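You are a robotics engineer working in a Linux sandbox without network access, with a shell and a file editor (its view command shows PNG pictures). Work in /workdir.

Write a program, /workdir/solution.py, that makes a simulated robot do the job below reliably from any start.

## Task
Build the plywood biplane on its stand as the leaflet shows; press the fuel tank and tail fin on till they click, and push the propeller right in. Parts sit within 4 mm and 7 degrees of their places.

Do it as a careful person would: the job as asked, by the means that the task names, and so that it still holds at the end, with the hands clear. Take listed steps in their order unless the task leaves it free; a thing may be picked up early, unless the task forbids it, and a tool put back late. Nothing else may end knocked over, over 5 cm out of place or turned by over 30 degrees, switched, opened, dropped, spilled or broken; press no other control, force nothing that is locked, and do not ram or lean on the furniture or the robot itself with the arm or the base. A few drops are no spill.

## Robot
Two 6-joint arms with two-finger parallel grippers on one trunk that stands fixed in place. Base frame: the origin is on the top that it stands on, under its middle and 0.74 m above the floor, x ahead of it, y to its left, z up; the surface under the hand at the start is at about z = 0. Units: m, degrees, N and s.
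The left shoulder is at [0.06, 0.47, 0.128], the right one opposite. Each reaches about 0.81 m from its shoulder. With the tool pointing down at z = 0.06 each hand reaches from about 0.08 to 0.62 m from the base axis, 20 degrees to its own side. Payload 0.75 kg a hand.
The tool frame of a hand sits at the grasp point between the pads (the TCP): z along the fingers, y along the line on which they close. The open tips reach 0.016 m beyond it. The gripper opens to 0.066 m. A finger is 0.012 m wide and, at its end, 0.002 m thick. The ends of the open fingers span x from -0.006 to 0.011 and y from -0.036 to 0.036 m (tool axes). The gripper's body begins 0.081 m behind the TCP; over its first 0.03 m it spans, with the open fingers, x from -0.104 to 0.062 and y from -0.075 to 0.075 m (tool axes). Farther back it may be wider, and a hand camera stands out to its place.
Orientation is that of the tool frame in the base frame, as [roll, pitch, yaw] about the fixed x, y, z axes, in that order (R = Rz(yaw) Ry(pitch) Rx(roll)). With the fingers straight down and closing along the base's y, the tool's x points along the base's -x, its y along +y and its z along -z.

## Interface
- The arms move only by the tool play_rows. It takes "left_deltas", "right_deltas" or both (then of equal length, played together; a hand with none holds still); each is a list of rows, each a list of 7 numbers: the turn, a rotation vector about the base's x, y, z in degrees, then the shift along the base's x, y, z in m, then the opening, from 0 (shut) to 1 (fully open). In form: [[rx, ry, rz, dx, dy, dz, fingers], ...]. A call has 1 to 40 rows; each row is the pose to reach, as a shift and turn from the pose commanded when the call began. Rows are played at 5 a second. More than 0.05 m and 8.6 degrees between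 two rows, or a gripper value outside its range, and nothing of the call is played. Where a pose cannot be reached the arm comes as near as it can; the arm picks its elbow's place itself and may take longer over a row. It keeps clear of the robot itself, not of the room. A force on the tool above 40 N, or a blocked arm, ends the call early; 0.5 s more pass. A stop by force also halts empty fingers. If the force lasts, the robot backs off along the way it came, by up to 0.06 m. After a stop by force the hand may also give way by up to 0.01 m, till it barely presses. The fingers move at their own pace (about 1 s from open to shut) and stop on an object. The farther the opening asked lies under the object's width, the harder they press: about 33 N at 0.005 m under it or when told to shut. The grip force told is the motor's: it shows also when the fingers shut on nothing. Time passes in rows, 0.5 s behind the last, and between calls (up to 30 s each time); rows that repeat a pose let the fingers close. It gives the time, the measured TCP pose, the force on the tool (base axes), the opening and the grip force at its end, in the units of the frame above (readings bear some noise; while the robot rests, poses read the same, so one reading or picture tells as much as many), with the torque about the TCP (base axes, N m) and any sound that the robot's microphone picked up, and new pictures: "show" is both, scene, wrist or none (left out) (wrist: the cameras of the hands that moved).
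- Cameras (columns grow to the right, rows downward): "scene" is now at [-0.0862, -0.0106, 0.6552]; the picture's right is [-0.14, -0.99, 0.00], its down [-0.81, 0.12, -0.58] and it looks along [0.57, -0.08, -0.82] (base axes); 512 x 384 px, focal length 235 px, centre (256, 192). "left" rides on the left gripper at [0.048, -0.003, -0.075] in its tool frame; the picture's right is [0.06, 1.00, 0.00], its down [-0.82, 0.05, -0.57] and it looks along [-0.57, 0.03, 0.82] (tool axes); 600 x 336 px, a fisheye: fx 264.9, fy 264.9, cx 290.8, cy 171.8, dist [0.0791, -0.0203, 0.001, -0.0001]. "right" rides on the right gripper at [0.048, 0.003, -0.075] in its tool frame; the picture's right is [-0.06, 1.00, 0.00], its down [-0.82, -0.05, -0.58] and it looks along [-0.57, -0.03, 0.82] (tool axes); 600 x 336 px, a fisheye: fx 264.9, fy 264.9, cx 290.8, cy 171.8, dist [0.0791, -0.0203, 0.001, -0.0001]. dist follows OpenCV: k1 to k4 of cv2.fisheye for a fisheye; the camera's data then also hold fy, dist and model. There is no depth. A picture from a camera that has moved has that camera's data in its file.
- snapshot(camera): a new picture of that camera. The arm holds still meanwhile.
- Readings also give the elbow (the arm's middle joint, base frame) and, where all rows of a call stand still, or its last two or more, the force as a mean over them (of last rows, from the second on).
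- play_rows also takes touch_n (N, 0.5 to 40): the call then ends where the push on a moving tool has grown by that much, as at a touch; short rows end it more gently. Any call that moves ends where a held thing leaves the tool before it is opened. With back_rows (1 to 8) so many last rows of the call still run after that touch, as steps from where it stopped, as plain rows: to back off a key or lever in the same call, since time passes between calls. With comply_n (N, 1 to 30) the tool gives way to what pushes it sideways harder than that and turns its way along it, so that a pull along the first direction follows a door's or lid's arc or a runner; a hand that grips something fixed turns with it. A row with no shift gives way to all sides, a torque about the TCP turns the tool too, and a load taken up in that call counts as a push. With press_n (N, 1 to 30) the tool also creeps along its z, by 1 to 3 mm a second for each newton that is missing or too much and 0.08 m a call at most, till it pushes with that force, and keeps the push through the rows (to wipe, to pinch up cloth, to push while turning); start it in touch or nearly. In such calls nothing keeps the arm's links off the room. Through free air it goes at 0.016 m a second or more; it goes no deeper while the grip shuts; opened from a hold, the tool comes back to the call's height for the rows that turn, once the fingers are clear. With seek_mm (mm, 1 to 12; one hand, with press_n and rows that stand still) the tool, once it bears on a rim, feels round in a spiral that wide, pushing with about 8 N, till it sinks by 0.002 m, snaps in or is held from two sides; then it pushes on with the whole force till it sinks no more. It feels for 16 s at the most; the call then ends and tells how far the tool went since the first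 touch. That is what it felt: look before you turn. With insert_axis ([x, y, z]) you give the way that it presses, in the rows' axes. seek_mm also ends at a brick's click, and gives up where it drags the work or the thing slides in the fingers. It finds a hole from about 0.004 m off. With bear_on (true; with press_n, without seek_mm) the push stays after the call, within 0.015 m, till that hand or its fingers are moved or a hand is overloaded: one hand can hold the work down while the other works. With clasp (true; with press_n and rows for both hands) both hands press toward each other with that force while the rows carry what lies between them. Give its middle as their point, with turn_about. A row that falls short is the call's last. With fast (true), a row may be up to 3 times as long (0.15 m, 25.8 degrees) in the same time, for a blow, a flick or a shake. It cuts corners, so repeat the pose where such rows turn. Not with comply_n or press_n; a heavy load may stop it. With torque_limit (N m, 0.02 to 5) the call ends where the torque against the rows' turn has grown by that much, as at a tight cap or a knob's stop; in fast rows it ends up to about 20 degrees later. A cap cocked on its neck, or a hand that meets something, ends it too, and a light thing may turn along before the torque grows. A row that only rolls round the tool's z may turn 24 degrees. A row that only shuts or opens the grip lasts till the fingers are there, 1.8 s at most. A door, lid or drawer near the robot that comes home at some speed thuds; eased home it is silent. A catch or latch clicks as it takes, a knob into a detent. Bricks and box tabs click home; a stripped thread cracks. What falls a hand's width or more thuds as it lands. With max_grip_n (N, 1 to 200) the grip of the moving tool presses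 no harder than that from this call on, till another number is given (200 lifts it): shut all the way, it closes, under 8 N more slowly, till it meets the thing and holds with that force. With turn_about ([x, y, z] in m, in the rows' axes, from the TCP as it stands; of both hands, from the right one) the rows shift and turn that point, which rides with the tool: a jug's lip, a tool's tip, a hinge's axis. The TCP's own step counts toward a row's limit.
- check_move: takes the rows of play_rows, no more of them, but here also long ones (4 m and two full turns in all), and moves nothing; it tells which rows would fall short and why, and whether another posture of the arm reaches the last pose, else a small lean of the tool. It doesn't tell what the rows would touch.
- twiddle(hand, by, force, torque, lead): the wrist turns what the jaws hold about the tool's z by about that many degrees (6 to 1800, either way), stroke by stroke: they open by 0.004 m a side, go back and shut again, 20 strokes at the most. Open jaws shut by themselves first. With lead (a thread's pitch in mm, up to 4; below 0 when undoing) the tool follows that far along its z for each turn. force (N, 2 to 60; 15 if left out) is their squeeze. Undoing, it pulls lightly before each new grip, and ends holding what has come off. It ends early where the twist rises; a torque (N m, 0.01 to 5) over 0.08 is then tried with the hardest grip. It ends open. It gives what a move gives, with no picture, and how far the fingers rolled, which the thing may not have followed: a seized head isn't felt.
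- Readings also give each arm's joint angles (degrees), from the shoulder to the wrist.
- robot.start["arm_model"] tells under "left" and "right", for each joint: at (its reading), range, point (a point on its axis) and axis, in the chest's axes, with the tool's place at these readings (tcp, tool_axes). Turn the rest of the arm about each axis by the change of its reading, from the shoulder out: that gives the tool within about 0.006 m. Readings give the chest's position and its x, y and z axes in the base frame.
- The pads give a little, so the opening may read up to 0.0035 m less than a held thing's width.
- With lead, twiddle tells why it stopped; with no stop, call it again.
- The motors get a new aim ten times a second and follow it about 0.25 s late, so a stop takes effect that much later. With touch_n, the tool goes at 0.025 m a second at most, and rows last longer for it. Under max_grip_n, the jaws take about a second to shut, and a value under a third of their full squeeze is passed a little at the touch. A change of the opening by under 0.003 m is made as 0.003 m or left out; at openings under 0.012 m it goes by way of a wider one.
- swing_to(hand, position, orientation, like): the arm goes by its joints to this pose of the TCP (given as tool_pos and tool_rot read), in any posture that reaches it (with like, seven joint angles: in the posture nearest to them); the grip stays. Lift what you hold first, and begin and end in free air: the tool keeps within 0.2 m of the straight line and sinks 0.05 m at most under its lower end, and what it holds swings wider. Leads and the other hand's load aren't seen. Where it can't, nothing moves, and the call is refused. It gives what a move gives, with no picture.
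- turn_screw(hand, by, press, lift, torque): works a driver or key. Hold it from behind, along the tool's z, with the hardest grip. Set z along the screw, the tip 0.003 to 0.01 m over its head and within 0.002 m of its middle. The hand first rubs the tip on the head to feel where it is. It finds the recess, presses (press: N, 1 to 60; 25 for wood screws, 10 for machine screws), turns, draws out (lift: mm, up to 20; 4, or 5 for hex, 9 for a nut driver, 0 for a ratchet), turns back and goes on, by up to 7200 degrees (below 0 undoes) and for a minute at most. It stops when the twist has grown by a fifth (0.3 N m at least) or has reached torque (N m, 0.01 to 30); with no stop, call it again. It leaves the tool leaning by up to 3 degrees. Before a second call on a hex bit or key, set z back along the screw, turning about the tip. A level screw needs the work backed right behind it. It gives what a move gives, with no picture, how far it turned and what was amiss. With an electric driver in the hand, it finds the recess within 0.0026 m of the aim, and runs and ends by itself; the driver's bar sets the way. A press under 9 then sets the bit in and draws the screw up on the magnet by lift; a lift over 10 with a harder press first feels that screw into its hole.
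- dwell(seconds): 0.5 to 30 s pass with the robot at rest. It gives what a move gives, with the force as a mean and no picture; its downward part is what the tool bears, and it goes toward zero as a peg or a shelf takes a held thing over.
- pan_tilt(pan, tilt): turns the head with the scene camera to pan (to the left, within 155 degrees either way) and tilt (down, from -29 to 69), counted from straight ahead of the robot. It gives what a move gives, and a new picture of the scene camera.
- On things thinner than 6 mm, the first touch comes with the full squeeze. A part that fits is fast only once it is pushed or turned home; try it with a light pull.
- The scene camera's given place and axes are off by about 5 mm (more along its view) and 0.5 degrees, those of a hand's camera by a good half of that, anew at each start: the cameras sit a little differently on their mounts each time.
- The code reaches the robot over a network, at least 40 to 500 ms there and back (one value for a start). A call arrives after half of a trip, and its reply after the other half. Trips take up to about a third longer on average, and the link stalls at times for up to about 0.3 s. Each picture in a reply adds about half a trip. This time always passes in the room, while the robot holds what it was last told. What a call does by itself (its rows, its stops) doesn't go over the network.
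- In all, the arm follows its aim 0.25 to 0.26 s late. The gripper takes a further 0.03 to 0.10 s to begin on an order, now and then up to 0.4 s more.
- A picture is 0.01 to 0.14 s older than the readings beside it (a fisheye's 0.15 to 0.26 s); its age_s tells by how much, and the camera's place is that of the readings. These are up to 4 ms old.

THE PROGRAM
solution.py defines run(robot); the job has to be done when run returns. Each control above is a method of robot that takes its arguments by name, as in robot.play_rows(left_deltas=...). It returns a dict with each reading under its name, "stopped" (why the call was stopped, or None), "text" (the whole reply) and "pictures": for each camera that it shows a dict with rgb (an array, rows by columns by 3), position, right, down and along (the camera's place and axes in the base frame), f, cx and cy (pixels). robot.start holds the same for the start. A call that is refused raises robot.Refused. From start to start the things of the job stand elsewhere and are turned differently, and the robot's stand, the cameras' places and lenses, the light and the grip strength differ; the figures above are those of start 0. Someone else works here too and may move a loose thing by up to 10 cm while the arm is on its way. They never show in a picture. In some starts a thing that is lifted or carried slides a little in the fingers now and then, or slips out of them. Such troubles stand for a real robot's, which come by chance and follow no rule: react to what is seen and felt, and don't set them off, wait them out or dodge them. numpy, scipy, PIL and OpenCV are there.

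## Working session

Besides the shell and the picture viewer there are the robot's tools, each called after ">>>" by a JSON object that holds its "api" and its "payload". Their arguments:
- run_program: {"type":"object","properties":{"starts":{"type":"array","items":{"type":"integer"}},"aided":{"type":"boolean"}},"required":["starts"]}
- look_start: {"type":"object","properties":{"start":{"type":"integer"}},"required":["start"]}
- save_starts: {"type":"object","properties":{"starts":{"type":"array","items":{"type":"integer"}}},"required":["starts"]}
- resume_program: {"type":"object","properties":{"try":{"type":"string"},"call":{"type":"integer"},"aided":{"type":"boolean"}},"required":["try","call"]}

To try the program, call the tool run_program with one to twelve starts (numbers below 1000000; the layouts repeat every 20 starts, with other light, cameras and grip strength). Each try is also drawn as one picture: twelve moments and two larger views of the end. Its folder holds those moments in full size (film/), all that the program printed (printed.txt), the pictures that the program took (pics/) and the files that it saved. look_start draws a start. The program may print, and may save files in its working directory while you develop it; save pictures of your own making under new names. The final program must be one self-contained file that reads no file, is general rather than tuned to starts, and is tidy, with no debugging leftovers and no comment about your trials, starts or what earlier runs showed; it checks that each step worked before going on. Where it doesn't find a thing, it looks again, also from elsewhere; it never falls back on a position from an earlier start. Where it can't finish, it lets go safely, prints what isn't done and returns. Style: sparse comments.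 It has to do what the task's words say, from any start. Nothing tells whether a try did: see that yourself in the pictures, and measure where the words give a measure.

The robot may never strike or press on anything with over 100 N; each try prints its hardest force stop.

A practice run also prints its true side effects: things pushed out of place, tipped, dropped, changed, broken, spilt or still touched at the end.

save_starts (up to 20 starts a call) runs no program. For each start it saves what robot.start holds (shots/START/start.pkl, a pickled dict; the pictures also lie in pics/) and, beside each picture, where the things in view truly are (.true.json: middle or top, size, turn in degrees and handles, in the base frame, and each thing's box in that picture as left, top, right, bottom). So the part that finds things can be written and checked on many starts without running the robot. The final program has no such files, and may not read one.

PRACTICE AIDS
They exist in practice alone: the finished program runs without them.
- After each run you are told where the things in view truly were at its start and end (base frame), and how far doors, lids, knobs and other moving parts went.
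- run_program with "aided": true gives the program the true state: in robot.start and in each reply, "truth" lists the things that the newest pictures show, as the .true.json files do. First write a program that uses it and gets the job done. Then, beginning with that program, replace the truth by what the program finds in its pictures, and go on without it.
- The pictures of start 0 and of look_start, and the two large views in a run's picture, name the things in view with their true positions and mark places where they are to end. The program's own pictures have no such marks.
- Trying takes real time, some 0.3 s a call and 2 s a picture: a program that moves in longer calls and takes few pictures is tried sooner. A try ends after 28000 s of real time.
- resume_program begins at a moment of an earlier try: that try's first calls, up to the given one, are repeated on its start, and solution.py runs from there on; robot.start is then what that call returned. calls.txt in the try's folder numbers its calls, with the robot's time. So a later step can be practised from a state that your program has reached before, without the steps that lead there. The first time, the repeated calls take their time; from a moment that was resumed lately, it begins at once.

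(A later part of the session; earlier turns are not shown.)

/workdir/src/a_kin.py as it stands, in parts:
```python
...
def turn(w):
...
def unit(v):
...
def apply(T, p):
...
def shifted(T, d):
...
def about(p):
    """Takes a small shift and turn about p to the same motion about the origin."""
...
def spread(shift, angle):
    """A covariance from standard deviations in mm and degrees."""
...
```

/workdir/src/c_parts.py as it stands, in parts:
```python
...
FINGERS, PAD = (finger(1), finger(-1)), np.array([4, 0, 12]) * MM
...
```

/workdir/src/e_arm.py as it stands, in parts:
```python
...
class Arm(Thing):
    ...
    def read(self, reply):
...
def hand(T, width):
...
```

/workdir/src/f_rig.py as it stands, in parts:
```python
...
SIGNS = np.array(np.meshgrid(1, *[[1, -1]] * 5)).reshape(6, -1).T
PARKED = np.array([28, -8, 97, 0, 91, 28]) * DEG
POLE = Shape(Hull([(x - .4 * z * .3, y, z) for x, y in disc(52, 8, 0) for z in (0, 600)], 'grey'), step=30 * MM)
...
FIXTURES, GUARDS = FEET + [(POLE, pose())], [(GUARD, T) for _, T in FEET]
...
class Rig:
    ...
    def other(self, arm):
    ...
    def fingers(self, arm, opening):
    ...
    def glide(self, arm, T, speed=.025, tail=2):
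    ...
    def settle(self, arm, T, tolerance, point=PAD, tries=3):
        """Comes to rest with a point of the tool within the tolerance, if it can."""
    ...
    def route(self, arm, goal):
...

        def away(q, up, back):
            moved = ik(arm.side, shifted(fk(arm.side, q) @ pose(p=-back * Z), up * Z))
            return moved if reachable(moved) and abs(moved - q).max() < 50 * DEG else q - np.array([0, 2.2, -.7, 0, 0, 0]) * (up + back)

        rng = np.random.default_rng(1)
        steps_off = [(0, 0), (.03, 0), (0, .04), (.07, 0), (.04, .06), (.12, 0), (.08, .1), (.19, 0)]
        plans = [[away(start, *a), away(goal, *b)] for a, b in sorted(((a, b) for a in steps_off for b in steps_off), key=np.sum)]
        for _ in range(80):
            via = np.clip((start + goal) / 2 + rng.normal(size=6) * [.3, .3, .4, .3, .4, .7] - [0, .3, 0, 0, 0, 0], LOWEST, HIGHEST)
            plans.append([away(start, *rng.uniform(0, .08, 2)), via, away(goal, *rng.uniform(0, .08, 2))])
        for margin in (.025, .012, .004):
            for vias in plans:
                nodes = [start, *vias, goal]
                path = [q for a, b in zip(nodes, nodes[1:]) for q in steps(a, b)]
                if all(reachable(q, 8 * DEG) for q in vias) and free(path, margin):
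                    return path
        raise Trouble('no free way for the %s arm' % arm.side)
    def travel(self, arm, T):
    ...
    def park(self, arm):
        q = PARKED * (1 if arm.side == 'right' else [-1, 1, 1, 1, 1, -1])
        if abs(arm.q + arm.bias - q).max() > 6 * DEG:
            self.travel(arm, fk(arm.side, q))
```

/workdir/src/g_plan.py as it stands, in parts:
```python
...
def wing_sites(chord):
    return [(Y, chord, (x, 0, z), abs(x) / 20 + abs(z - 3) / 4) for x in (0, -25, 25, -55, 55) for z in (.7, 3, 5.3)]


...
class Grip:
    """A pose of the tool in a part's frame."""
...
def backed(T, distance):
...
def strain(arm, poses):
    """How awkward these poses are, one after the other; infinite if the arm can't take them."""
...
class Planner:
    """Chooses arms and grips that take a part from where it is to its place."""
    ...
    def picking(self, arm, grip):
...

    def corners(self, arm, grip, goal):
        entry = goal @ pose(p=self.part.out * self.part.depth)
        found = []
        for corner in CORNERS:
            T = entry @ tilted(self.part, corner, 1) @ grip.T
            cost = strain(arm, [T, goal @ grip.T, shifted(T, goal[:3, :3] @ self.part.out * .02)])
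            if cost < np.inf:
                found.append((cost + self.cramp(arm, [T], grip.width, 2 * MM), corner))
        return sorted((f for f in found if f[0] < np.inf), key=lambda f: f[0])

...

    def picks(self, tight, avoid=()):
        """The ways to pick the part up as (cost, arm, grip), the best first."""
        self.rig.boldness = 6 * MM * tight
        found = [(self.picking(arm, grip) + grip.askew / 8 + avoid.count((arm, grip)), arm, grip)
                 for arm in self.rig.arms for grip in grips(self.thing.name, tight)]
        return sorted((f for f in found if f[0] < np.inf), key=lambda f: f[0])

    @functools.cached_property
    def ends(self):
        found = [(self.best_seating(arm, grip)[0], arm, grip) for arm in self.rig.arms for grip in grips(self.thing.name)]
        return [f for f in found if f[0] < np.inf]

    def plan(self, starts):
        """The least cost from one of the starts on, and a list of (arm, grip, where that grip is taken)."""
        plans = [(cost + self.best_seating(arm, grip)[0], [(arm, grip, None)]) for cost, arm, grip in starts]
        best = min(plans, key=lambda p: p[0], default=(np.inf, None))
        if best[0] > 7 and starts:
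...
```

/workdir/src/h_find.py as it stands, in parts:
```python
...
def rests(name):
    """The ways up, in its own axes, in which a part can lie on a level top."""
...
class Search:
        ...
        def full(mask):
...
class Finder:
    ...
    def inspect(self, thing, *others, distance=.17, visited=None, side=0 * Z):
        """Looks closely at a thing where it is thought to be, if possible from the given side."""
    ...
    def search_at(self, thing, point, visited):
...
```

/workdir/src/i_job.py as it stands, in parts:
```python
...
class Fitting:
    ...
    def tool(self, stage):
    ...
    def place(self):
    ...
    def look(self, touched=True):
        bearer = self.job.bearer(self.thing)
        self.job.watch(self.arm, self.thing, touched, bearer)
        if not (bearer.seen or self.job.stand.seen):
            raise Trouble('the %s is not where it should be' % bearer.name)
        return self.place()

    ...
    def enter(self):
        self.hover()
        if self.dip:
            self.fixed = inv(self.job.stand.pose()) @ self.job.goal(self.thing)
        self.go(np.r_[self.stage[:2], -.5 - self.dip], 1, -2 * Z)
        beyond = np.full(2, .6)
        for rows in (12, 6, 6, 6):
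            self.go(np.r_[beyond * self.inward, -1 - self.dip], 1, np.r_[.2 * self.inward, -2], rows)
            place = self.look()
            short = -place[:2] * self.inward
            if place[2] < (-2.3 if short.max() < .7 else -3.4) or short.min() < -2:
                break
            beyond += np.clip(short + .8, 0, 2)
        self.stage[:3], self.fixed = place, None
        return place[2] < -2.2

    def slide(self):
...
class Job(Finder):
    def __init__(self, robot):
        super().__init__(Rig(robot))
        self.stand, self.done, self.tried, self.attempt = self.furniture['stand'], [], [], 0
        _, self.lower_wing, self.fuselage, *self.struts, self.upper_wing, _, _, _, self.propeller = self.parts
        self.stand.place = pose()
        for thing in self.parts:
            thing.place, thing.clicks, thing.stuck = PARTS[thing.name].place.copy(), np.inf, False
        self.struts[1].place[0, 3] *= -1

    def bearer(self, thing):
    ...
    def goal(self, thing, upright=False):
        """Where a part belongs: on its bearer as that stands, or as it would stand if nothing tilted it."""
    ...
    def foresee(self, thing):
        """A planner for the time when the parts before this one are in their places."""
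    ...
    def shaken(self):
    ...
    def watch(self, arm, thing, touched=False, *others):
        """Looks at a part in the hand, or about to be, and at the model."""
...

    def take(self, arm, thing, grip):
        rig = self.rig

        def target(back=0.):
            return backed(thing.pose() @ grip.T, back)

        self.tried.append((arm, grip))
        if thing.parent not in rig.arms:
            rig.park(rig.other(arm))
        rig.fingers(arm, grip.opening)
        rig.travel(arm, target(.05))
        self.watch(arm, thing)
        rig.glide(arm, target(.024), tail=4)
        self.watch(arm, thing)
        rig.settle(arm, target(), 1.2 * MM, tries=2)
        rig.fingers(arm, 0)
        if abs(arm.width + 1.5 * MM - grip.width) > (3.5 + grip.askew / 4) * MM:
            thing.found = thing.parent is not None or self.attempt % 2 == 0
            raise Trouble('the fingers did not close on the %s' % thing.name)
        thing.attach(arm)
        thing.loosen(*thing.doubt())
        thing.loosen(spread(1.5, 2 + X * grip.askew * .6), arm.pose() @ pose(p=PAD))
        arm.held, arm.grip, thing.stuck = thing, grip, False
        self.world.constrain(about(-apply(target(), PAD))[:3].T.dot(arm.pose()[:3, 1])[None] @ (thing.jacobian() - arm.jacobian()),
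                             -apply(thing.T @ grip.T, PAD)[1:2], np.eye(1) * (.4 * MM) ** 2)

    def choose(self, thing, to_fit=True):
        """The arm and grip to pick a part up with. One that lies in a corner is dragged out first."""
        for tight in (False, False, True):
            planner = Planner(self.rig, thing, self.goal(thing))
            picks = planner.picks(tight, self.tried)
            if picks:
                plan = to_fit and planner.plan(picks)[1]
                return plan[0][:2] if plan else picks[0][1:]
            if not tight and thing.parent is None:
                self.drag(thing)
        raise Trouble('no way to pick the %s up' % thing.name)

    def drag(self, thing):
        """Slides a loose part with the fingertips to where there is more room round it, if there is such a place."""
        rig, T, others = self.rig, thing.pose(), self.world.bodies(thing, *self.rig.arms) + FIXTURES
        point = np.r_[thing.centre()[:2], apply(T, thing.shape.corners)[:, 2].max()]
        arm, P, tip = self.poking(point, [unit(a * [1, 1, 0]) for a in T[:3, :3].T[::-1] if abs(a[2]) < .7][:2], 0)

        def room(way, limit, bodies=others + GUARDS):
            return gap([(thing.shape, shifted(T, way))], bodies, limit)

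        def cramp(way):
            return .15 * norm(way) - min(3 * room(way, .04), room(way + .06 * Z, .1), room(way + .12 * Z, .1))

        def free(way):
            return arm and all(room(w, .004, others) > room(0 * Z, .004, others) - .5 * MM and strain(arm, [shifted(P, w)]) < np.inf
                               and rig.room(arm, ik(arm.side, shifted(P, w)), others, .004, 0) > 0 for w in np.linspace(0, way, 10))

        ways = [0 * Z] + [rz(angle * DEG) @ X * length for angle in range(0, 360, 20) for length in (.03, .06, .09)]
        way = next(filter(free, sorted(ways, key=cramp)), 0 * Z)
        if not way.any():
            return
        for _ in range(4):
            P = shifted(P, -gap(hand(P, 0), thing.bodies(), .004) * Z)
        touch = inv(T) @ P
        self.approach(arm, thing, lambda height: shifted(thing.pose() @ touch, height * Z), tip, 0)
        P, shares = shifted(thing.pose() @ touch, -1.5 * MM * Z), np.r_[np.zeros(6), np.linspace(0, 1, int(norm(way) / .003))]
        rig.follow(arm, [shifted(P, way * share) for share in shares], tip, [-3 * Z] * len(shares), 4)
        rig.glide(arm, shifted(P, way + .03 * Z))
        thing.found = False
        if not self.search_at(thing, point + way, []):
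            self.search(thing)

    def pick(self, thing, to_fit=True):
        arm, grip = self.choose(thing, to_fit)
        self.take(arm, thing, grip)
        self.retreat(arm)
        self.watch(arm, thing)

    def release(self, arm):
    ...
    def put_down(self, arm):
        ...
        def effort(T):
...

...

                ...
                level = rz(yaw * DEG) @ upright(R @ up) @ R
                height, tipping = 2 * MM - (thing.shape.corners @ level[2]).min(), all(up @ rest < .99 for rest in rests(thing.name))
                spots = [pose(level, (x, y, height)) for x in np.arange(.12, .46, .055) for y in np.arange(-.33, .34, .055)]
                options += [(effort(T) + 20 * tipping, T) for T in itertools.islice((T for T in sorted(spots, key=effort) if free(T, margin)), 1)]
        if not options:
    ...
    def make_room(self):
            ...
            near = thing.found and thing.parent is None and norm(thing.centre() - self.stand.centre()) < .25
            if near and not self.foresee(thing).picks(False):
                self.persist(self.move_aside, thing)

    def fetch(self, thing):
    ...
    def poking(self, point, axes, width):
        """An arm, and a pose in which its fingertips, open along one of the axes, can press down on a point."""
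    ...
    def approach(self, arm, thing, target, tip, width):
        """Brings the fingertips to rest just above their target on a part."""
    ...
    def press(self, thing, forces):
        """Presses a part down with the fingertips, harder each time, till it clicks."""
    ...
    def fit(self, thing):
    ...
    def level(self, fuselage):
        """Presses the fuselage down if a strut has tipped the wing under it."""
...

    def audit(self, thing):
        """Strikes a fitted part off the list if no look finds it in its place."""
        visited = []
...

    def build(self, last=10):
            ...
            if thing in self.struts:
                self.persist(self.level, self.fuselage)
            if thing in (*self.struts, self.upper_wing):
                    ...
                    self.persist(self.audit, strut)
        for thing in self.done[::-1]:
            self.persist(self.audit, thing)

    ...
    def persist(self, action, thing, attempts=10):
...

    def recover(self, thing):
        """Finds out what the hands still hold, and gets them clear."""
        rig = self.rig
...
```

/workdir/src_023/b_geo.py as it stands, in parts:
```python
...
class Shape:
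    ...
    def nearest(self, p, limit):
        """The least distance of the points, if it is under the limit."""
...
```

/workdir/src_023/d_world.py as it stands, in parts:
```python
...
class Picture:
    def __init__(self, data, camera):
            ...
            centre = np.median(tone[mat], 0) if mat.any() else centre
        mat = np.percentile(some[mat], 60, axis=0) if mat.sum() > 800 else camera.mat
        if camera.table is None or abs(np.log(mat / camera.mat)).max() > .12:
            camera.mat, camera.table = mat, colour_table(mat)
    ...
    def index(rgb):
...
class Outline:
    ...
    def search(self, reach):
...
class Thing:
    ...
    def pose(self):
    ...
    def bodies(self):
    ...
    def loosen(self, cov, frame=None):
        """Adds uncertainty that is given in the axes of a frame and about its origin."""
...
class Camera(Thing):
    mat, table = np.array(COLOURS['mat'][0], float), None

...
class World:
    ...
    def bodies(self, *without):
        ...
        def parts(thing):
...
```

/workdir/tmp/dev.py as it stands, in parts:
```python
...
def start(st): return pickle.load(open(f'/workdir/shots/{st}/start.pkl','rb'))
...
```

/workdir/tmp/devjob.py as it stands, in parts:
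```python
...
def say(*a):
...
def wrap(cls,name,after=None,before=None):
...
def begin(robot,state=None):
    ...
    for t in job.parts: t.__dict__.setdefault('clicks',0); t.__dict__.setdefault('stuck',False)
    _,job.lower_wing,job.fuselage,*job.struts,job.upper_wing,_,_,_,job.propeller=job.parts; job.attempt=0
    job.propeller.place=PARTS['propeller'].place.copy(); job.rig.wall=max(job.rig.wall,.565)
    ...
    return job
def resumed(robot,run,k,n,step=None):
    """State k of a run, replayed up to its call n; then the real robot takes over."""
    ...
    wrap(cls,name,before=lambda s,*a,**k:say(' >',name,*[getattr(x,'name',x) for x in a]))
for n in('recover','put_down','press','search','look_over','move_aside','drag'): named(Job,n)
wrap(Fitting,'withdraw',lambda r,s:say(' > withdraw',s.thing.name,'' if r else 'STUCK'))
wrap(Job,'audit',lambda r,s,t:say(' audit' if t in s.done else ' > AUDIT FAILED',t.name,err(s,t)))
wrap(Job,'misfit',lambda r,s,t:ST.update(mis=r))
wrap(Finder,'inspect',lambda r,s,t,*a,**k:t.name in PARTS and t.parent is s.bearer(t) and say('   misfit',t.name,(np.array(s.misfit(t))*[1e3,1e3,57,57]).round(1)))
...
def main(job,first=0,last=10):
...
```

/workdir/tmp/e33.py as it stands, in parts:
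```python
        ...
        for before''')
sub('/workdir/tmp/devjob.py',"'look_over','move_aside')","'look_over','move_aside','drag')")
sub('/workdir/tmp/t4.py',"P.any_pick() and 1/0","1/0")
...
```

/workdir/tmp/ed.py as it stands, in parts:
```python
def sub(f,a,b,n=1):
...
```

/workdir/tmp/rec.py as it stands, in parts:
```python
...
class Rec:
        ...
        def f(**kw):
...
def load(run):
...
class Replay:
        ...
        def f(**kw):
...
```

View /workdir/tmp/o.png

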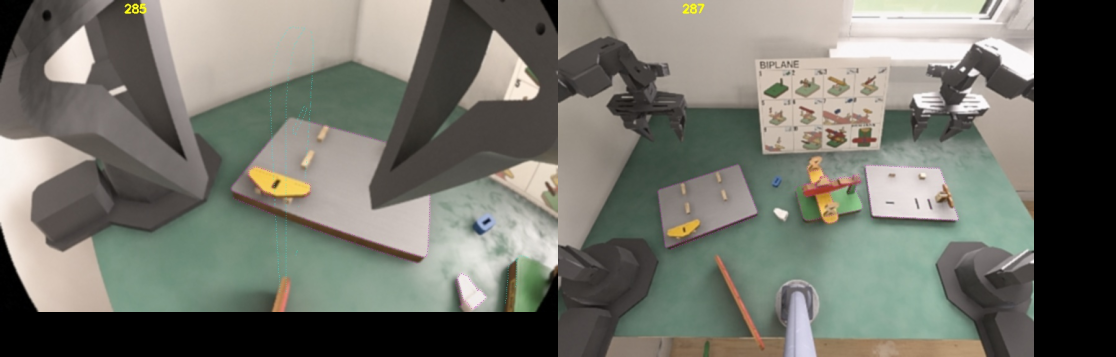

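```bash
cd /workdir; cp -r src src_026; cd tmp; cat > p27.py <<'E'
from ed import sub
# colour level when little mat is in view
sub('../src/d_world.py','''        mat = np.percentile(some[mat], 60, axis=0) if mat.sum() > 800 else camera.mat
''','''        # A small patch of mat may lie in shadow, and says little about the light.
        trust, mat = min(4 * mat.mean(), 1), np.percentile(some[mat], 60, axis=0) if mat.sum() > 800 else camera.mat
        camera.level = camera.level or mat[1]
        mat = mat * (camera.level / mat[1]) ** (1 - trust)
''')
sub('../src/d_world.py',"    mat, table = np.array(COLOURS['mat'][0], float), None","    mat, table, level = np.array(COLOURS['mat'][0], float), None, None")
# hub route
sub('../src/f_rig.py','''        for _ in range(80):
''','''        plans += [[away(start, *a), PARKED[arm.side], away(goal, *a)] for a in steps_off]
        for _ in range(80):
''')
sub('../src/f_rig.py','PARKED = np.array([28, -8, 97, 0, 91, 28]) * DEG',"PARKED = {side: np.array([yaw, -8, 97, 0, 91, yaw]) * DEG for side, yaw in (('left', -28), ('right', 28))}")
sub('../src/f_rig.py','''        q = PARKED * (1 if arm.side == 'right' else [-1, 1, 1, 1, 1, -1])
        if abs(arm.q + arm.bias - q).max() > 6 * DEG:
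            self.travel(arm, fk(arm.side, q))''','''        if abs(arm.q + arm.bias - PARKED[arm.side]).max() > 6 * DEG:
            self.travel(arm, fk(arm.side, PARKED[arm.side]))''')
# camera clearance
sub('../src/g_plan.py','''    def corners(self, arm, grip, goal):
''','''    def blinded(self, arm, poses):
        """The cost of something coming close in front of the camera."""
        eyes = np.array([apply(T, arm.camera.T[:3, 3]) for T in poses])
        return 7 * (1 - min(shape.nearest(apply(inv(B), eyes), .04) for shape, B in self.obstacles) / .04)

    def corners(self, arm, grip, goal):
''')
sub('../src/g_plan.py','''                found.append((cost + self.cramp(arm, [T], grip.width, 2 * MM), corner))''',
'''                found.append((cost + self.cramp(arm, [T], grip.width, 2 * MM) + self.blinded(arm, [T, goal @ grip.T]), corner))''')
sub('../src/g_plan.py','''    return [(Y, chord, (x, 0, z), abs(x) / 20 + abs(z - 3) / 4) for x in (0, -25, 25, -55, 55) for z in (.7, 3, 5.3)]''',
'''    return ([(Y, chord, (x, 0, z), abs(x) / 20 + abs(z - 3) / 4) for x in (0, -25, 25, -55, 55) for z in (.7, 3, 5.3)]
            + [(Z, 6, (15, y * (chord / 2 - 7), 3), 12) for y in (-1, 1)])''')
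J='../src/i_job.py'
sub(J,'''        if not (bearer.seen or self.job.stand.seen):
''','''        fits = [t.fit for t in [self.job.stand] + self.job.done if t.fit]
        if not bearer.seen and sum((fit.support - .5) * fit.count for fit in fits) <= 0:
''')
sub(J,'''        beyond = np.full(2, .6)
''','''        beyond, (likely, sure) = np.full(2, .6), (2, 2) if self.thing is self.job.propeller else (2.3, 3.4)
''')
sub(J,"if place[2] < (-2.3 if short.max() < .7 else -3.4) or","if -place[2] > (likely if short.max() < .7 else sure) or")
sub(J,"        return place[2] < -2.2\n","        return -place[2] > likely - .1\n")
sub(J,'''    def take(self, arm, thing, grip):
        rig = self.rig

        def target(back=0.):
            return backed(thing.pose() @ grip.T, back)

        self.tried.append((arm, grip))
        if thing.parent not in rig.arms:
            rig.park(rig.other(arm))
        rig.fingers(arm, grip.opening)
        rig.travel(arm, target(.05))
        self.watch(arm, thing)
        rig.glide(arm, target(.024), tail=4)
        self.watch(arm, thing)
        rig.settle(arm, target(), 1.2 * MM, tries=2)
        rig.fingers(arm, 0)
''','''    def reach(self, arm, thing, grip, where):
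        """Puts the open fingers round a part; where() gives its pose as each look corrects it."""
        rig = self.rig
        self.tried.append((arm, grip))
        if thing.parent not in rig.arms:
            rig.park(rig.other(arm))
        rig.fingers(arm, grip.opening)
        rig.travel(arm, backed(where() @ grip.T, .05))
        self.watch(arm, thing)
        rig.glide(arm, backed(where() @ grip.T, .024), tail=4)
        self.watch(arm, thing)
        rig.settle(arm, where() @ grip.T, 1.2 * MM, tries=2)

    def take(self, arm, thing, grip):
        self.reach(arm, thing, grip, thing.pose)
        self.rig.fingers(arm, 0)
''')
sub(J,"about(-apply(target(), PAD))[:3]","about(-apply(thing.pose() @ grip.T, PAD))[:3]")
s=open(J).read(); a=s.index('    def drag(self'); b=s.index('    def pick(self')
s=s[:a]+'''    def shove(self, thing):
        """Pushes a loose part with the fingertips to where there is more room round it, if there is such a place."""
        rig, T, others = self.rig, thing.pose(), self.world.bodies(thing, *self.rig.arms) + FIXTURES
        centre, corners, width = thing.centre(), apply(T, thing.shape.corners), 8 * MM

        def room(way, limit, bodies=others + GUARDS):
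            return gap([(thing.shape, shifted(T, way))], bodies, limit)

        def cramp(way):
            return .15 * norm(way) - min(3 * room(way, .04), room(way + .06 * Z, .1), room(way + .12 * Z, .1))

        ways = [0 * Z] + [rz(angle * DEG) @ X * length for angle in range(0, 360, 20) for length in (.02, .05, .08)]
        for way in itertools.takewhile(np.any, sorted(ways, key=cramp)):
            if min(room(w, .004, others) for w in np.linspace(0, way, 10)) < room(0 * Z, .004, others) - .5 * MM:
                continue
            run_up = unit(way) * (((centre - corners) @ unit(way)).max() + .01)
            arm, P, tip = self.poking(np.r_[(centre - run_up)[:2], corners[:, 2].min() + 2.5 * MM], [np.cross(unit(way), Z)], width)
            path = [shifted(P, w) for w in np.linspace(0, way + .008 * unit(way), 10)] if arm else []
            if arm and strain(arm, path) < np.inf and all(rig.room(arm, ik(arm.side, Q), others, .004, width) > MM for Q in path):
                behind = inv(T) @ P
                self.approach(arm, thing, lambda height: shifted(thing.pose() @ behind, height * Z), tip, width)
                P = thing.pose() @ behind
                for shift in (0 * Z, way + .008 * unit(way), way + .03 * Z):
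                    rig.glide(arm, shifted(P, shift))
                thing.found = False
                return self.search_at(thing, centre + way, []) or self.search(thing)

'''+s[b:]
s=s.replace('One that lies in a corner is dragged out first.','One that lies in a corner is pushed out first.').replace('self.drag(thing)','self.shove(thing)')
open(J,'w').write(s)
sub(J,'''                height, tipping = 2 * MM - (thing.shape.corners @ level[2]).min(), all(up @ rest < .99 for rest in rests(thing.name))
                spots = [pose(level, (x, y, height)) for''','''                heights = thing.shape.corners @ level[2]
                risk = 100 * np.ptp(heights) + 20 * (np.ptp(heights) > .04 or all(up @ rest < .99 for rest in rests(thing.name)))
                spots = [pose(level, (x, y, 2 * MM - heights.min())) for''')
sub(J,"(effort(T) + 20 * tipping, T)","(effort(T) + risk, T)")
sub(J,"self.upper_wing, _, _, _, self.propeller = self.parts","self.upper_wing, self.tank, _, self.fin, self.propeller = self.parts")
sub(J,'''    def audit(self, thing):
''','''    def offset(self, thing):
        """How far the middle of a part is from its place, in the stand's axes."""
        return apply(inv(self.stand.pose()) @ thing.pose(), thing.shape.mid) - apply(thing.place, thing.shape.mid)

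    def centre_tail(self):
        """Nearly shuts the fingers round the fin's place."""
        picks = [p for p in Planner(self.rig, self.fin, self.goal(self.fin)).picks(False, self.tried) if p[2].width < 7 * MM]
        for _, arm, grip in picks[:1]:
            self.reach(arm, self.fin, grip, lambda: self.stand.pose() @ self.fin.place)
            self.rig.fingers(arm, grip.width + 1.2 * MM)
            self.release(arm)

    def true_up(self, fuselage):
        """Where the play of the joints has added up, presses the model down and centres its tail."""
        for tries_left in (3, 2, 1, 0):
            self.shaken()
            fuselage.loosen(spread(.5, 1))
            visited = []
            for _ in range(2):
                self.inspect(self.stand, *self.done, distance=.26, visited=visited)
            if tries_left and max(norm(self.offset(self.tank)), *(abs(self.offset(t)[2]) for t in self.done)) > 1.8 * MM:
                self.press(self.tank, (7,))
            elif tries_left and abs(self.offset(self.fin)[0]) > 2.2 * MM:
                self.centre_tail()
            else:
                break

    def audit(self, thing):
''')
sub(J,'''        for thing in self.done[::-1]:
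''','''        if len(self.done) == len(self.parts):
            with contextlib.suppress(Trouble):
                self.persist(self.true_up, self.fuselage, 3)
        for thing in self.done[::-1]:
''')
sub('devjob.py',"'move_aside','drag')","'move_aside','shove','centre_tail')")
sub('devjob.py',"job.upper_wing,_,_,_,job.propeller","job.upper_wing,job.tank,_,job.fin,job.propeller")
sub('devjob.py',"wrap(Job,'misfit'","wrap(Finder,'inspect',lambda r,s,t,*a,**k:t is s.stand and len(s.done)==10 and say('  offsets',' '.join('%s%s'%(p.name[:2],(s.offset(p)*1e3).round(1)) for p in s.done[4:])))\nwrap(Job,'misfit'")
E
python3 p27.py; cat ed.py; cd ..; cat tmp/t4.py | head -30; grep "saved 10" runs/026_start{25,29,35}/log.txt; grep "saved 1 " runs/026_start33/log.txt
```

```text
def sub(f,a,b,n=1):
    f='/workdir/src/'+f if '/' not in f else f
    s=open(f).read(); assert s.count(a)==n,(f,a,s.count(a)); open(f,'w').write(s.replace(a,b))
import sys; sys.path[:0]=['/workdir/src','/workdir/tmp']
from dev import *
from h_find import *
from fake import lying
STEPS=[('undercarriage',1),('lower wing',1),('fuselage',1),('strut',1),('strut',-1),('upper wing',1),('tank',1),('tailplane',1),('fin',1),('propeller',1)]
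def tp(t,n):
    if t['tilt']<5: return tpose(t)
    sh=SHAPES[n]; best=None
    for ax in (X,-X,Y,-Y):
        R=rz(t['yaw']*DEG)@turn(ax*t['tilt']*DEG); c=apply(pose(R),np.array(list(itertools.product(*zip(sh.lo,sh.hi)))))
        e=abs(np.ptp(c[:,2])-(t['foot_top_z'][1]-t['foot_top_z'][0]))
        if best is None or e<best[0]: best=e,R
    T=pose(best[1],t['centre']-best[1]@sh.mid); T[2,3]-=apply(T,sh.corners)[:,2].min(); return T
for st in map(int,sys.argv[1:]):
    class R: start=start(st)
    rig=Rig(R); w=rig.world; TH=[Thing(w,NAMES.get(t['name'],t['name']),lying(t,NAMES.get(t['name'],t['name'])),spread(1,1)) for t in truth(st)]
    S=[t for t in TH if t.name=='stand'][0]; out=[]; t0=time.time()
    rig.wall=max(.565,max(apply(t.pose(),t.shape.corners)[:,1].max() for t in TH if 'board' in t.name)+.13)
    for n,sg in STEPS:
        th=[t for t in TH if t.name==n][0]; TH.remove(th); place=PARTS[n].place.copy(); place[0,3]*=sg
        P=Planner(rig,th,S.pose()@place)
        try:
            P.cost,p=P.plan(P.picks(False) or P.picks(True)); p or 1/0; a,g,_=p[-1]; c,al=P.best_seating(a,g); lean=np.degrees(np.arccos(-(al@g.T)[2,2]))
            out.append('%s:%s%d/%.1f'%(n[:2]+'!'*(rig.boldness>0),''.join(x[0].side[0].upper() for x in p),round(lean),P.cost))
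        except ZeroDivisionError: out.append(n[:4]+':RELAY')
        except Trouble: out.append(n[:4]+':FAIL')
        th.T=S.pose()@place
    print(st,' '.join(out),'t%.0f'%(time.time()-t0),flush=True)
runs/026_start25/log.txt:464 0 saved 10 call 464
runs/026_start29/log.txt:551 0 saved 10 call 551
runs/026_start35/log.txt:444 0 saved 10 call 444
70 0 saved 1 call 70Traceback (most recent call last):
  File "/workdir/tmp/p27.py", line 151, in <module>
    sub('devjob.py',"'move_aside','drag')","'move_aside','shove','centre_tail')")
    ~~~^^^^^^^^^^^^^^^^^^^^^^^^^^^^^^^^^^^^^^^^^^^^^^^^^^^^^^^^^^^^^^^^^^^^^^^^^^
  File "/workdir/tmp/ed.py", line 3, in sub
    s=open(f).read(); assert s.count(a)==n,(f,a,s.count(a)); open(f,'w').write(s.replace(a,b))
      ~~~~^^^
FileNotFoundError: [Errno 2] No such file or directory: '/workdir/src/devjob.py'
```

```bash
cd /workdir/tmp; python3 - <<'E'
from ed import sub
D='./devjob.py'
sub(D,"'move_aside','drag')","'move_aside','shove','centre_tail')")
sub(D,"job.upper_wing,_,_,_,job.propeller","job.upper_wing,job.tank,_,job.fin,job.propeller")
sub(D,"wrap(Job,'misfit'","wrap(Finder,'inspect',lambda r,s,t,*a,**k:t is s.stand and len(s.done)==10 and say('  offsets',' '.join('%s%s'%(p.name[:2],(s.offset(p)*1e3).round(1)) for p in s.done[4:])))\nwrap(Job,'misfit'")
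sub(D,"def resumed(","""def auto(robot,*states):
    def far(s):
        job=pickle.load(open('/workdir/runs/'+s,'rb'))[1]; return sum(norm(a.tool[:3,3]-robot.start[a.side+'_tool_pos']) for a in job.rig.arms)
    return begin(robot,min(states,key=far))
def resumed(""")
sub('i_job.py',"self.inspect(self.stand, *self.done, distance=.26, visited=visited)","self.inspect(self.stand, fuselage, self.upper_wing, distance=.26, visited=visited)")
E
cd ..; export OMP_NUM_THREADS=1; (python3 tmp/t4.py 1 3 13 2>&1 | cut -c1-200) & (python3 tmp/fake.py 13 2>&1 | tail -3; grep -E "TROUBLE|DONE| > |offsets|END" /tmp/f13/log.txt | cut -c1-150 | tail -40); wait; tail -30 tmp/fake.py
```

```text
1 un:R15/0.7 lo:L0/0.3 fu:L15/0.5 st:R0/0.0 st:R30/4.6 up:L0/0.0 ta:L0/0.9 ta:L0/2.0 fi:L45/5.0 pr:R0/2.0 t9
3 un:R15/0.7 lo:L0/0.3 fu:L0/0.5 st:R30/2.1 st:R0/0.5 up:L0/0.0 ta!:L15/3.0 ta:L0/2.2 fi:LR0/7.0 pr:R15/2.4 t9
13 un:R0/0.1 lo:L15/0.7 fu:R0/0.3 st:R15/0.9 st:R0/0.3 up:L15/0.9 ta:R15/1.8 ta:LR90/11.5 fin:RELAY pr:R0/1.2 t7
a_kin.Trouble: giving up on the fin

done 1
79 0  > shove fin
79 0  > shove fin
79 0  TROUBLE no way to pick the fin up
79 0  > recover fin
80 146  > move_aside fin
82 0  > shove fin
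82 0  > shove fin
82 0  TROUBLE no way to pick the fin up
82 0  > recover fin
83 147  > move_aside fin
85 0  > shove fin
85 0  > shove fin
85 0  TROUBLE no way to pick the fin up
85 0  > recover fin
86 149  > move_aside fin
88 0  > shove fin
88 0  > shove fin
88 0  TROUBLE no way to pick the fin up
88 0  > recover fin
89 150  > move_aside fin
91 0  > shove fin
91 0  > shove fin
91 0  TROUBLE no way to pick the fin up
91 0  > recover fin
92 152  > move_aside fin
94 0  > shove fin
94 0  > shove fin
94 0  TROUBLE no way to pick the fin up
94 0  > recover fin
95 154  > move_aside fin
97 0  > shove fin
97 0  > shove fin
97 0  TROUBLE no way to pick the fin up
97 0  > recover fin
98 155  > move_aside fin
100 0  > shove fin
100 0  > shove fin
100 0  TROUBLE no way to pick the fin up
100 0  TROUBLE giving up on the fin
101 163 END 1 un[-0.1 -0.   0. ]
            if R is None: continue
            R=np.array(R); assert len(R)<=40 and 0<=R[:,6].min() and R[:,6].max()<=1; r=R[-1]; s.t+=len(R)/5+.6
            p0=s.true(h)[:3,3]; s.goto(h,nudged(s.cmd[h],np.r_[r[3:6],r[:3]*DEG])); w=r[6]*.066
            if s.w[h]<.001 and len(R)>14 and s.true(h)[2,3]<min(p0[2],.035):
                for t in s.things:
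                    if t[0] in PARTS and norm(apply(t[1],SHAPES[t[0]].mid)-p0)<.035: t[1]=shifted(t[1],(s.true(h)[:3,3]-p0)*[1,1,0])
            if s.held[h] and w>s.w[h]:
                t=s.held[h][0]; s.held[h]=None
                if t[0] in PARTS and not any(x and x[0] is t for x in s.held.values()):
                    St=[T for n,T in s.things if n=='stand'][0]
                    for G in (St@(PARTS[t[0]].place*np.where(np.arange(16).reshape(4,4)==3,sg,1))@a for sg in(1,-1) for a in PARTS[t[0]].alike):
                        if norm(between(G,t[1])*[1,1,1,.1,.1,.1])<.012: t[1]=G
            if not s.held[h]:
                for t in s.things if w<s.w[h] else():
                    y=np.linspace(-s.w[h]/2,s.w[h]/2,200); p=apply(inv(t[1])@s.true(h),PAD+y[:,None]*Y); y=y[np.min([c.distance(p) for c in SHAPES[t[0]].pieces],0)<MM]
                    if len(y) and np.ptp(y)-2*MM>w: w=np.ptp(y)-3*MM; s.held[h]=t,shifted(inv(s.true(h))@t[1],-Y*(y[0]+y[-1])/2); s.goto(h,s.cmd[h]); break
                s.w[h]=w
        if s.hook: s.hook(s)
        return s.reply()
if __name__=='__main__':
    st=int(sys.argv[1]); d='/tmp/f%d'%st; os.system('rm -rf '+d); os.makedirs(d); os.chdir(d)
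    import solution; F=Fake(st)
    if len(sys.argv)>2:
        job=pickle.load(open('/workdir/runs/'+sys.argv[2],'rb'))[1]; TH=[t for t in job.world.things if t.name in SHAPES and t.found]
        F.things=[[t.name,t.pose()] for t in TH]
        for a in job.rig.arms:
            h=a.side; F.T[h]=a.tool; F.cmd[h]=a.tool if a.command is None else a.command; F.w[h]=a.width; F.mount[h]=a.camera.T
            if a.held: F.held[h]=F.things[TH.index(a.held)],a.held.T
        F.bias={a.side:a.bias for a in job.rig.arms}
    solution.run(F)
```

```bash
cd /workdir; cat > tmp/t23.py <<'E'
import sys,os; sys.path[:0]=['/workdir/src','/workdir/tmp']
from dev import *
from i_job import *
n,self=pickle.load(open(sys.argv[1],'rb'))
for t in self.world.things: t.shape=SHAPES.get(t.name)
thing=self.parts[8]
rig, T, others = self.rig, thing.pose(), self.world.bodies(thing, *self.rig.arms) + FIXTURES
centre, corners, width = thing.centre(), apply(T, thing.shape.corners), 8 * MM
print(centre,corners[:,2].min(),T[:3,:3].round(2),self.furniture['wing board'].pose().round(3),self.stand.pose().round(3))
def room(way, limit, bodies=others + GUARDS): return gap([(thing.shape, shifted(T, way))], bodies, limit)
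def cramp(way): return .15 * norm(way) - min(3 * room(way, .04), room(way + .06 * Z, .1), room(way + .12 * Z, .1))
ways = [0 * Z] + [rz(angle * DEG) @ X * length for angle in range(0, 360, 20) for length in (.02, .05, .08)]
print('room',room(0*Z,.04),cramp(0*Z))
for way in itertools.takewhile(np.any, sorted(ways, key=cramp)):
    r=min(room(w, .004, others) for w in np.linspace(0, way, 10))
    run_up = unit(way) * (((centre - corners) @ unit(way)).max() + .01)
    arm, P, tip = self.poking(np.r_[(centre - run_up)[:2], corners[:, 2].min() + 2.5 * MM], [np.cross(unit(way), Z)], width)
    path = [shifted(P, w) for w in np.linspace(0, way + .008 * unit(way), 10)] if arm else []
    print((way*1e3).round(),'%.1f %.1f'%(cramp(way)*1e3,r*1e3),arm and (arm.side,round(min(rig.room(arm, ik(arm.side, Q), others, .004, width) for Q in path)*1e3,1)))
E
OMP_NUM_THREADS=1 python3 tmp/t23.py runs/026_start33/state_1.pkl
```

```text
[0.27 0.12 0.01] 6.35867270026274e-05 [[ 0.13  0.57  0.81]
 [ 0.1  -0.82  0.57]
 [ 0.99  0.01 -0.16]] [[ 0.11  0.99  0.    0.28]
 [-0.99  0.11 -0.    0.26]
 [-0.   -0.    1.    0.  ]
 [ 0.    0.    0.    1.  ]] [[ 0.56 -0.83 -0.    0.3 ]
 [ 0.83  0.56  0.   -0.03]
 [-0.   -0.    1.   -0.  ]
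 [ 0.    0.    0.    1.  ]]
room 0.004063177196283907 -0.01218953158885172
[ 75. -27.   0.] -44.9 4.0 None
[ 47. -17.   0.] -44.8 4.0 None
[ 15. -13.   0.] -42.4 4.0 None
[-47. -17.   0.] -39.6 4.0 None
[-75. -27.   0.] -39.2 4.0 None
[19. -7.  0.] -36.0 4.0 None
[ 38. -32.   0.] -30.6 4.0 None
[-15. -13.   0.] -30.3 4.0 None
[80.  0.  0.] -27.5 4.0 None
[ 10. -17.   0.] -23.9 4.0 None
[-19.  -7.   0.] -23.1 4.0 None
[50.  0.  0.] -21.8 4.0 None
[ 61. -51.   0.] -17.2 4.0 None
[20.  0.  0.] -16.0 4.0 None
[-61. -51.   0.] -13.1 4.0 None
[-10. -17.   0.] -12.9 4.0 None
```

```bash
cd /workdir; sed -i 's/\.max() + \.01)/.max() + .015)/; s/way + \.008 \* unit(way)/way + .009 * unit(way)/' tmp/t23.py src/i_job.py; OMP_NUM_THREADS=1 python3 tmp/t23.py runs/026_start33/state_1.pkl | tail -17
```

```text
room 0.004063177196283907 -0.01218953158885172
[ 75. -27.   0.] -44.9 4.0 None
[ 47. -17.   0.] -44.8 4.0 None
[ 15. -13.   0.] -42.4 4.0 None
[-47. -17.   0.] -39.6 4.0 None
[-75. -27.   0.] -39.2 4.0 None
[19. -7.  0.] -36.0 4.0 None
[ 38. -32.   0.] -30.6 4.0 None
[-15. -13.   0.] -30.3 4.0 None
[80.  0.  0.] -27.5 4.0 None
[ 10. -17.   0.] -23.9 4.0 None
[-19.  -7.   0.] -23.1 4.0 None
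[50.  0.  0.] -21.8 4.0 None
[ 61. -51.   0.] -17.2 4.0 None
[20.  0.  0.] -16.0 4.0 None
[-61. -51.   0.] -13.1 4.0 None
[-10. -17.   0.] -12.9 4.0 None
```

```bash
cd /workdir; cat >> tmp/t23.py <<'E'
for way in (np.array([.08,0,0]),np.array([.075,-.027,0]),np.array([-.075,-.027,0])):
  run_up = unit(way) * (((centre - corners) @ unit(way)).max() + .015); point=np.r_[(centre - run_up)[:2], corners[:, 2].min() + 2.5 * MM]; axis=np.cross(unit(way), Z); print(point*1e3)
  for lean in (-15,0,15):
    approach = turn(axis * lean * DEG) @ -Z
    R = np.c_[np.cross(axis, approach), axis, approach]
    tip = np.array([4 - 4.9 * np.sign(round(R[2, 0], 2)), 0, 16]) * MM
    P = pose(R, point - R @ tip+.004*Z)
    print(lean,[(t.name,round(1e3*gap(hand(P,width),t.bodies(),.01),1)) for t in self.world.things if t.shape and gap(hand(P,width),t.bodies(),.01)<.01],[strain(a,[P]) for a in rig.arms])
E
OMP_NUM_THREADS=1 python3 tmp/t23.py runs/026_start33/state_1.pkl | tail -12 | sed 's/np.float64//g'
```

```text
[231.53 116.38   2.56]
-15 [('wing board', (0.0))] [(0.4306415049521167), inf]
0 [('wing board', (-0.6)), ('fin', (9.3))] [(0.2701411054108042), inf]
15 [('wing board', (-0.6)), ('fin', (5.4))] [(0.15060520849445405), inf]
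[235.47 130.02   2.56]
-15 [('wing board', (-7.8)), ('fin', (10.0))] [(0.7019738749392017), inf]
0 [('wing board', (-7.7)), ('fin', (8.9))] [(0.5326460783660301), inf]
15 [('wing board', (-7.9)), ('fin', (5.4))] [(0.31831221153587513), inf]
[309.73 129.46   2.56]
-15 [('wing board', (-3.4))] [(0.12159523903229062), inf]
0 [('wing board', (-3.9)), ('fin', (9.9))] [(0.0433935741064285), inf]
15 [('wing board', (-3.1)), ('fin', (5.4))] [(0.03273434046063051), inf]
```

```bash
cd /workdir/tmp; cat > p28.py <<'E'
from ed import sub
J='../src/i_job.py'
s=open(J).read(); a=s.index('    def shove(self'); b=s.index('    def pick(self')
s=s[:a]+'''    def drag(self, thing):
        """Pinches a loose part anyhow and slides it to where there is more room round it, if there is such a place."""
        rig, T, centre, planner = self.rig, thing.pose(), thing.centre(), Planner(self.rig, thing, self.goal(thing))
        others = planner.obstacles + FIXTURES

        def room(way, limit, bodies=others + GUARDS):
            return gap([(thing.shape, shifted(T, way))], bodies, limit)

        def cramp(way):
            return .15 * norm(way) - min(3 * room(way, .04), room(way + .06 * Z, .1), room(way + .12 * Z, .1))

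        ways = [0 * Z] + [rz(angle * DEG) @ X * length for angle in range(0, 360, 20) for length in (.02, .05, .08)]
        pinches = planner.pinches()
        for way in itertools.takewhile(np.any, sorted(ways, key=cramp)):
            if min(room(w, .004, others) for w in np.linspace(0, way, 10)) < room(0 * Z, .004, others) - .5 * MM:
                continue
            for arm, grip in pinches:
                path = [shifted(T @ grip.T, w + 2 * MM * Z) for w in np.linspace(0, way, 6)]
                if strain(arm, path) < np.inf and planner.cramp(arm, path, grip.opening, MM) < np.inf:
                    self.reach(arm, thing, grip, thing.pose)
                    rig.fingers(arm, 0)
                    thing.found = False
                    rig.glide(arm, shifted(arm.pose(), way + 2 * MM * Z))
                    self.release(arm)
                    return self.search_at(thing, centre + way, []) or self.search(thing)

'''+s[b:]
s=s.replace('One that lies in a corner is pushed out first.','One that lies in a corner is dragged out first.').replace('self.shove(thing)','self.drag(thing)')
open(J,'w').write(s)
sub(J,'''            if near and not self.foresee(thing).picks(False):
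                self.persist(self.move_aside, thing)
''','''            if near and not self.foresee(thing).picks(False):
                self.attempt_only(self.move_aside, thing)
''') if 0 else None
sub('g_plan.py','''    @functools.cached_property
''','''    def pinches(self):
        """Some rough grips from above, wherever the fingers can span the part, as (arm, grip)."""
        skin, centre, found = apply(self.start, self.thing.shape.skin), self.thing.centre(), []
        for point, yaw, lean in itertools.product([centre, *(.4 * centre + .6 * skin[::len(skin) // 15])], range(0, 360, 15), (-20, 0, 20)):
            R, local = rz(yaw * DEG) @ DOWN @ ry(lean * DEG), (skin - point) @ rz(yaw * DEG)
            span = local[abs(local[:, 0]) < 8 * MM, 1]
            if len(span) and np.ptp(span) < .057:
                middle = np.r_[(point + R[:, 1] * (span.min() + span.max()) / 2)[:2], skin[:, 2].min() + 7 * MM]
                T = pose(R, middle - R @ PAD)
                found += [(norm(middle - centre) / .005 + np.ptp(span) / .02 + strain(arm, [T]), arm, Grip(inv(self.start) @ T, np.ptp(span), 0, 9 * MM))
                          for arm in self.rig.arms]
        return list(itertools.islice(((arm, grip) for _, arm, grip in sorted(found, key=lambda f: f[0]) if self.picking(arm, grip) < np.inf
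                                      and gap(hand(grip.T, grip.opening), [(self.thing.shape, pose())], MM) >= MM), 8))

    @functools.cached_property
''')
sub('./devjob.py',"'shove'","'drag'")
sub('./fake.py',"            if s.w[h]<.001 and len(R)>14","            if 0 and len(R)>14")
E
python3 p28.py; cd ..; export OMP_NUM_THREADS=1; time python3 tmp/fake.py 13 2>&1 | tail -3; grep -E "TROUBLE|DONE| > |offsets|END" /tmp/f13/log.txt | cut -c1-150 | tail -40
```

```text
done 10
13 0  > search undercarriage
20 0  > search fuselage
27 0  > search tank
34 0  > search fin
70 0 DONE undercarriage [-0.1 -0.   0.  -0.  -0.  -0. ] clicks 0
70 0  > move_aside fin
73 0  > drag fin
102 0  > put_down left
139 0 DONE lower wing [ 0.2 -0.   0.2  0.2 -0.   0.1] clicks 0
169 0 DONE fuselage [ 0.1 -0.  -0.   0.   0.1 -0.1] clicks 0
200 0  > press strut (6,)
213 0 DONE strut [-0.1 -0.  -0.1 -0.  -0.1  0. ] clicks 0
241 0 DONE strut [ 0.  -0.  -0.5  0.1  0.   0. ] clicks 0
273 0 DONE upper wing [-0.1 -0.1  0.1  0.  -0.  -0.1] clicks 0
308 0  > press tank (12, 19, 26)
322 0  > press tank (22, 27)
335 0 DONE tank [ 0.   0.1 -0.1 -0.   0.   0.1] clicks 0
365 0 DONE tailplane [ 0.1  0.2 -0.   0.5  0.5  0.1] clicks 0
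413 0  > press fin (12, 19, 26)
427 0  > press fin (22, 27)
440 0 DONE fin [-0.2 -0.1  0.1  0.1  0.1  0.3] clicks 0
474 0 DONE propeller [-0.1 -0.  -0.  -0.4  0.1 -0. ] clicks 0
477 0   offsets st[-0.  -0.1  0.1] up[-0.  -0.1  0. ] ta[-0.  -0.1 -0. ] ta[ 0. -0.  0.] fi[ 0.  -0.2  0. ] pr[ 0.1 -0.1  0. ]
480 0   offsets st[-0.  0.  0.] up[-0.  -0.1 -0. ] ta[ 0.1 -0.1 -0.1] ta[ 0.  -0.1 -0. ] fi[ 0.  -0.   0.1] pr[ 0.  -0.1  0. ]
484 938 END 10 un[ 0.  -0.  -0.1] lo[ 0.  -0.1 -0. ] fu[-0.  -0.   0.1] st[-0.1 -0.1 -0.1] st[-0.  -0.   0.1] up[-0.1 -0.1 -0. ] ta[ 0.  -0.1 -0. ] ta
real	1m11.354s
user	1m8.234s
sys	0m2.373s
```

```bash
cd /workdir/tmp; cat > p29.py <<'E'
from ed import sub
J='../src/i_job.py'
sub(J,'''                self.persist(self.move_aside, thing)
''','''                self.venture(self.move_aside, thing)
''')
sub(J,"self.persist(self.level, self.fuselage)","self.venture(self.level, self.fuselage)")
sub(J,'''            with contextlib.suppress(Trouble):
                self.persist(self.true_up, self.fuselage, 3)
''','''            self.venture(self.true_up, self.fuselage)
''')
sub(J,'''    def recover(self, thing):
''','''    def venture(self, action, thing):
        """Tries a step that the job may do without."""
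        try:
            self.persist(action, thing, 4)
        except Trouble:
            self.persist(self.let_go, thing)

    def recover(self, thing):
''')
E
python3 p29.py; cd ..; cat > solution.py <<'E'
import sys; sys.path[:0]=['/workdir/tmp']
from devjob import *
def run(robot):
    job=auto(robot,'026_start25/state_10.pkl','026_start29/state_10.pkl','026_start33/state_1.pkl')
    main(job,last=10 if len(job.done)>5 else 2)
E
```

```text
(no output)
```

>>> {"api": "resume_program", "payload": {"try": "026_start25", "call": 464}}

```text
start 25: the program ran to its end; ended at 1220 s after 75 calls; force stops 0; side effects: none; picture: runs/027_start25/film.png
truly, at the start (base frame, m): biplane stand middle [0.318, -0.022, 0.041], turned 159.0 degrees; undercarriage middle [0.301, -0.227, 0.04], turned -95.0 degrees; lower wing middle [0.341, 0.3, 0.028], turned -91.0 degrees; fuselage middle [0.396, -0.286, 0.051], turned 175.0 degrees; wing strut middle [0.296, -0.308, 0.036], turned -95.0 degrees; wing strut middle [0.292, -0.346, 0.036], turned -95.0 degrees; upper wing middle [0.414, 0.298, 0.028], turned -91.0 degrees; tailplane middle [0.271, 0.374, 0.028], turned -91.0 degrees; propeller middle [0.305, -0.384, 0.043], turned -5.0 degrees; fuel tank middle [0.274, 0.211, 0.023], turned -106.0 degrees; tail fin middle [0.362, 0.132, 0.006], turned -140.0 degrees; fuselage parts board middle [0.343, -0.297, 0.025], turned -95.0 degrees; wing parts board middle [0.346, 0.3, 0.013], turned -91.0 degrees; biplane leaflet middle [0.585, 0.051, 0.133], turned -86.0 degrees
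truly, at the end (base frame, m): biplane stand middle [0.315, -0.025, 0.041], turned 160.0 degrees; undercarriage middle [0.324, -0.002, 0.044], turned -20.0 degrees; lower wing middle [0.324, -0.003, 0.063], turned -19.0 degrees; fuselage middle [0.315, -0.031, 0.103], turned 160.0 degrees; wing strut middle [0.25, 0.021, 0.092], turned -20.0 degrees; wing strut middle [0.397, -0.03, 0.092], turned -19.0 degrees; upper wing middle [0.325, -0.005, 0.124], turned -20.0 degrees; tailplane middle [0.291, -0.096, 0.095], turned 161.0 degrees; propeller middle [0.341, 0.043, 0.09], turned -21.0 degrees; fuel tank middle [0.325, -0.005, 0.133], turned -20.0 degrees; tail fin middle [0.291, -0.097, 0.12], turned 160.0 degrees; wing parts board middle [0.346, 0.3, 0.013], turned -91.0 degrees; fuselage parts board middle [0.341, -0.297, 0.025], turned -95.0 degrees; biplane leaflet middle [0.585, 0.051, 0.133], turned -86.0 degrees
done 10
```

>>> {"api": "resume_program", "payload": {"try": "026_start29", "call": 551}}

```text
start 29: the program ran to its end; ended at 1354 s after 33 calls; force stops 0; side effects: none; picture: runs/028_start29/film.png
truly, at the start (base frame, m): biplane stand middle [0.295, -0.093, 0.041], turned -166.0 degrees; undercarriage middle [0.28, -0.281, 0.04], turned -93.0 degrees; lower wing middle [0.274, 0.274, 0.028], turned -66.0 degrees; fuselage middle [0.377, -0.336, 0.051], turned 177.0 degrees; wing strut middle [0.278, -0.363, 0.036], turned -93.0 degrees; wing strut middle [0.276, -0.401, 0.036], turned -93.0 degrees; upper wing middle [0.34, 0.304, 0.028], turned -66.0 degrees; tailplane middle [0.179, 0.311, 0.028], turned -66.0 degrees; propeller middle [0.291, -0.438, 0.043], turned -3.0 degrees; fuel tank middle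 [0.359, 0.067, 0.007], turned 67.0 degrees; tail fin middle [0.242, 0.053, 0.006], turned 68.0 degrees; biplane leaflet middle [0.59, -0.08, 0.133], turned -86.0 degrees; fuselage parts board middle [0.325, -0.349, 0.025], turned -93.0 degrees; wing parts board middle [0.278, 0.276, 0.013], turned -66.0 degrees
truly, at the end (base frame, m): biplane stand middle [0.295, -0.094, 0.041], turned -166.0 degrees; undercarriage middle [0.289, -0.069, 0.043], turned 14.0 degrees; lower wing middle [0.289, -0.069, 0.063], turned -167.0 degrees; fuselage middle [0.296, -0.097, 0.101], turned -166.0 degrees; wing strut middle [0.213, -0.087, 0.092], turned 13.0 degrees; wing strut middle [0.365, -0.051, 0.092], turned -167.0 degrees; upper wing middle [0.289, -0.069, 0.121], turned -167.0 degrees; tailplane middle [0.313, -0.163, 0.095], turned -167.0 degrees; propeller middle [0.277, -0.02, 0.086], turned -165.0 degrees; fuel tank middle [0.289, -0.069, 0.131], turned 14.0 degrees; tail fin middle [0.313, -0.164, 0.12], turned -166.0 degrees; fuselage parts board middle [0.323, -0.355, 0.025], turned -93.0 degrees; wing parts board middle [0.278, 0.276, 0.013], turned -66.0 degrees; biplane leaflet middle [0.59, -0.08, 0.133], turned -86.0 degrees
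done 10
```

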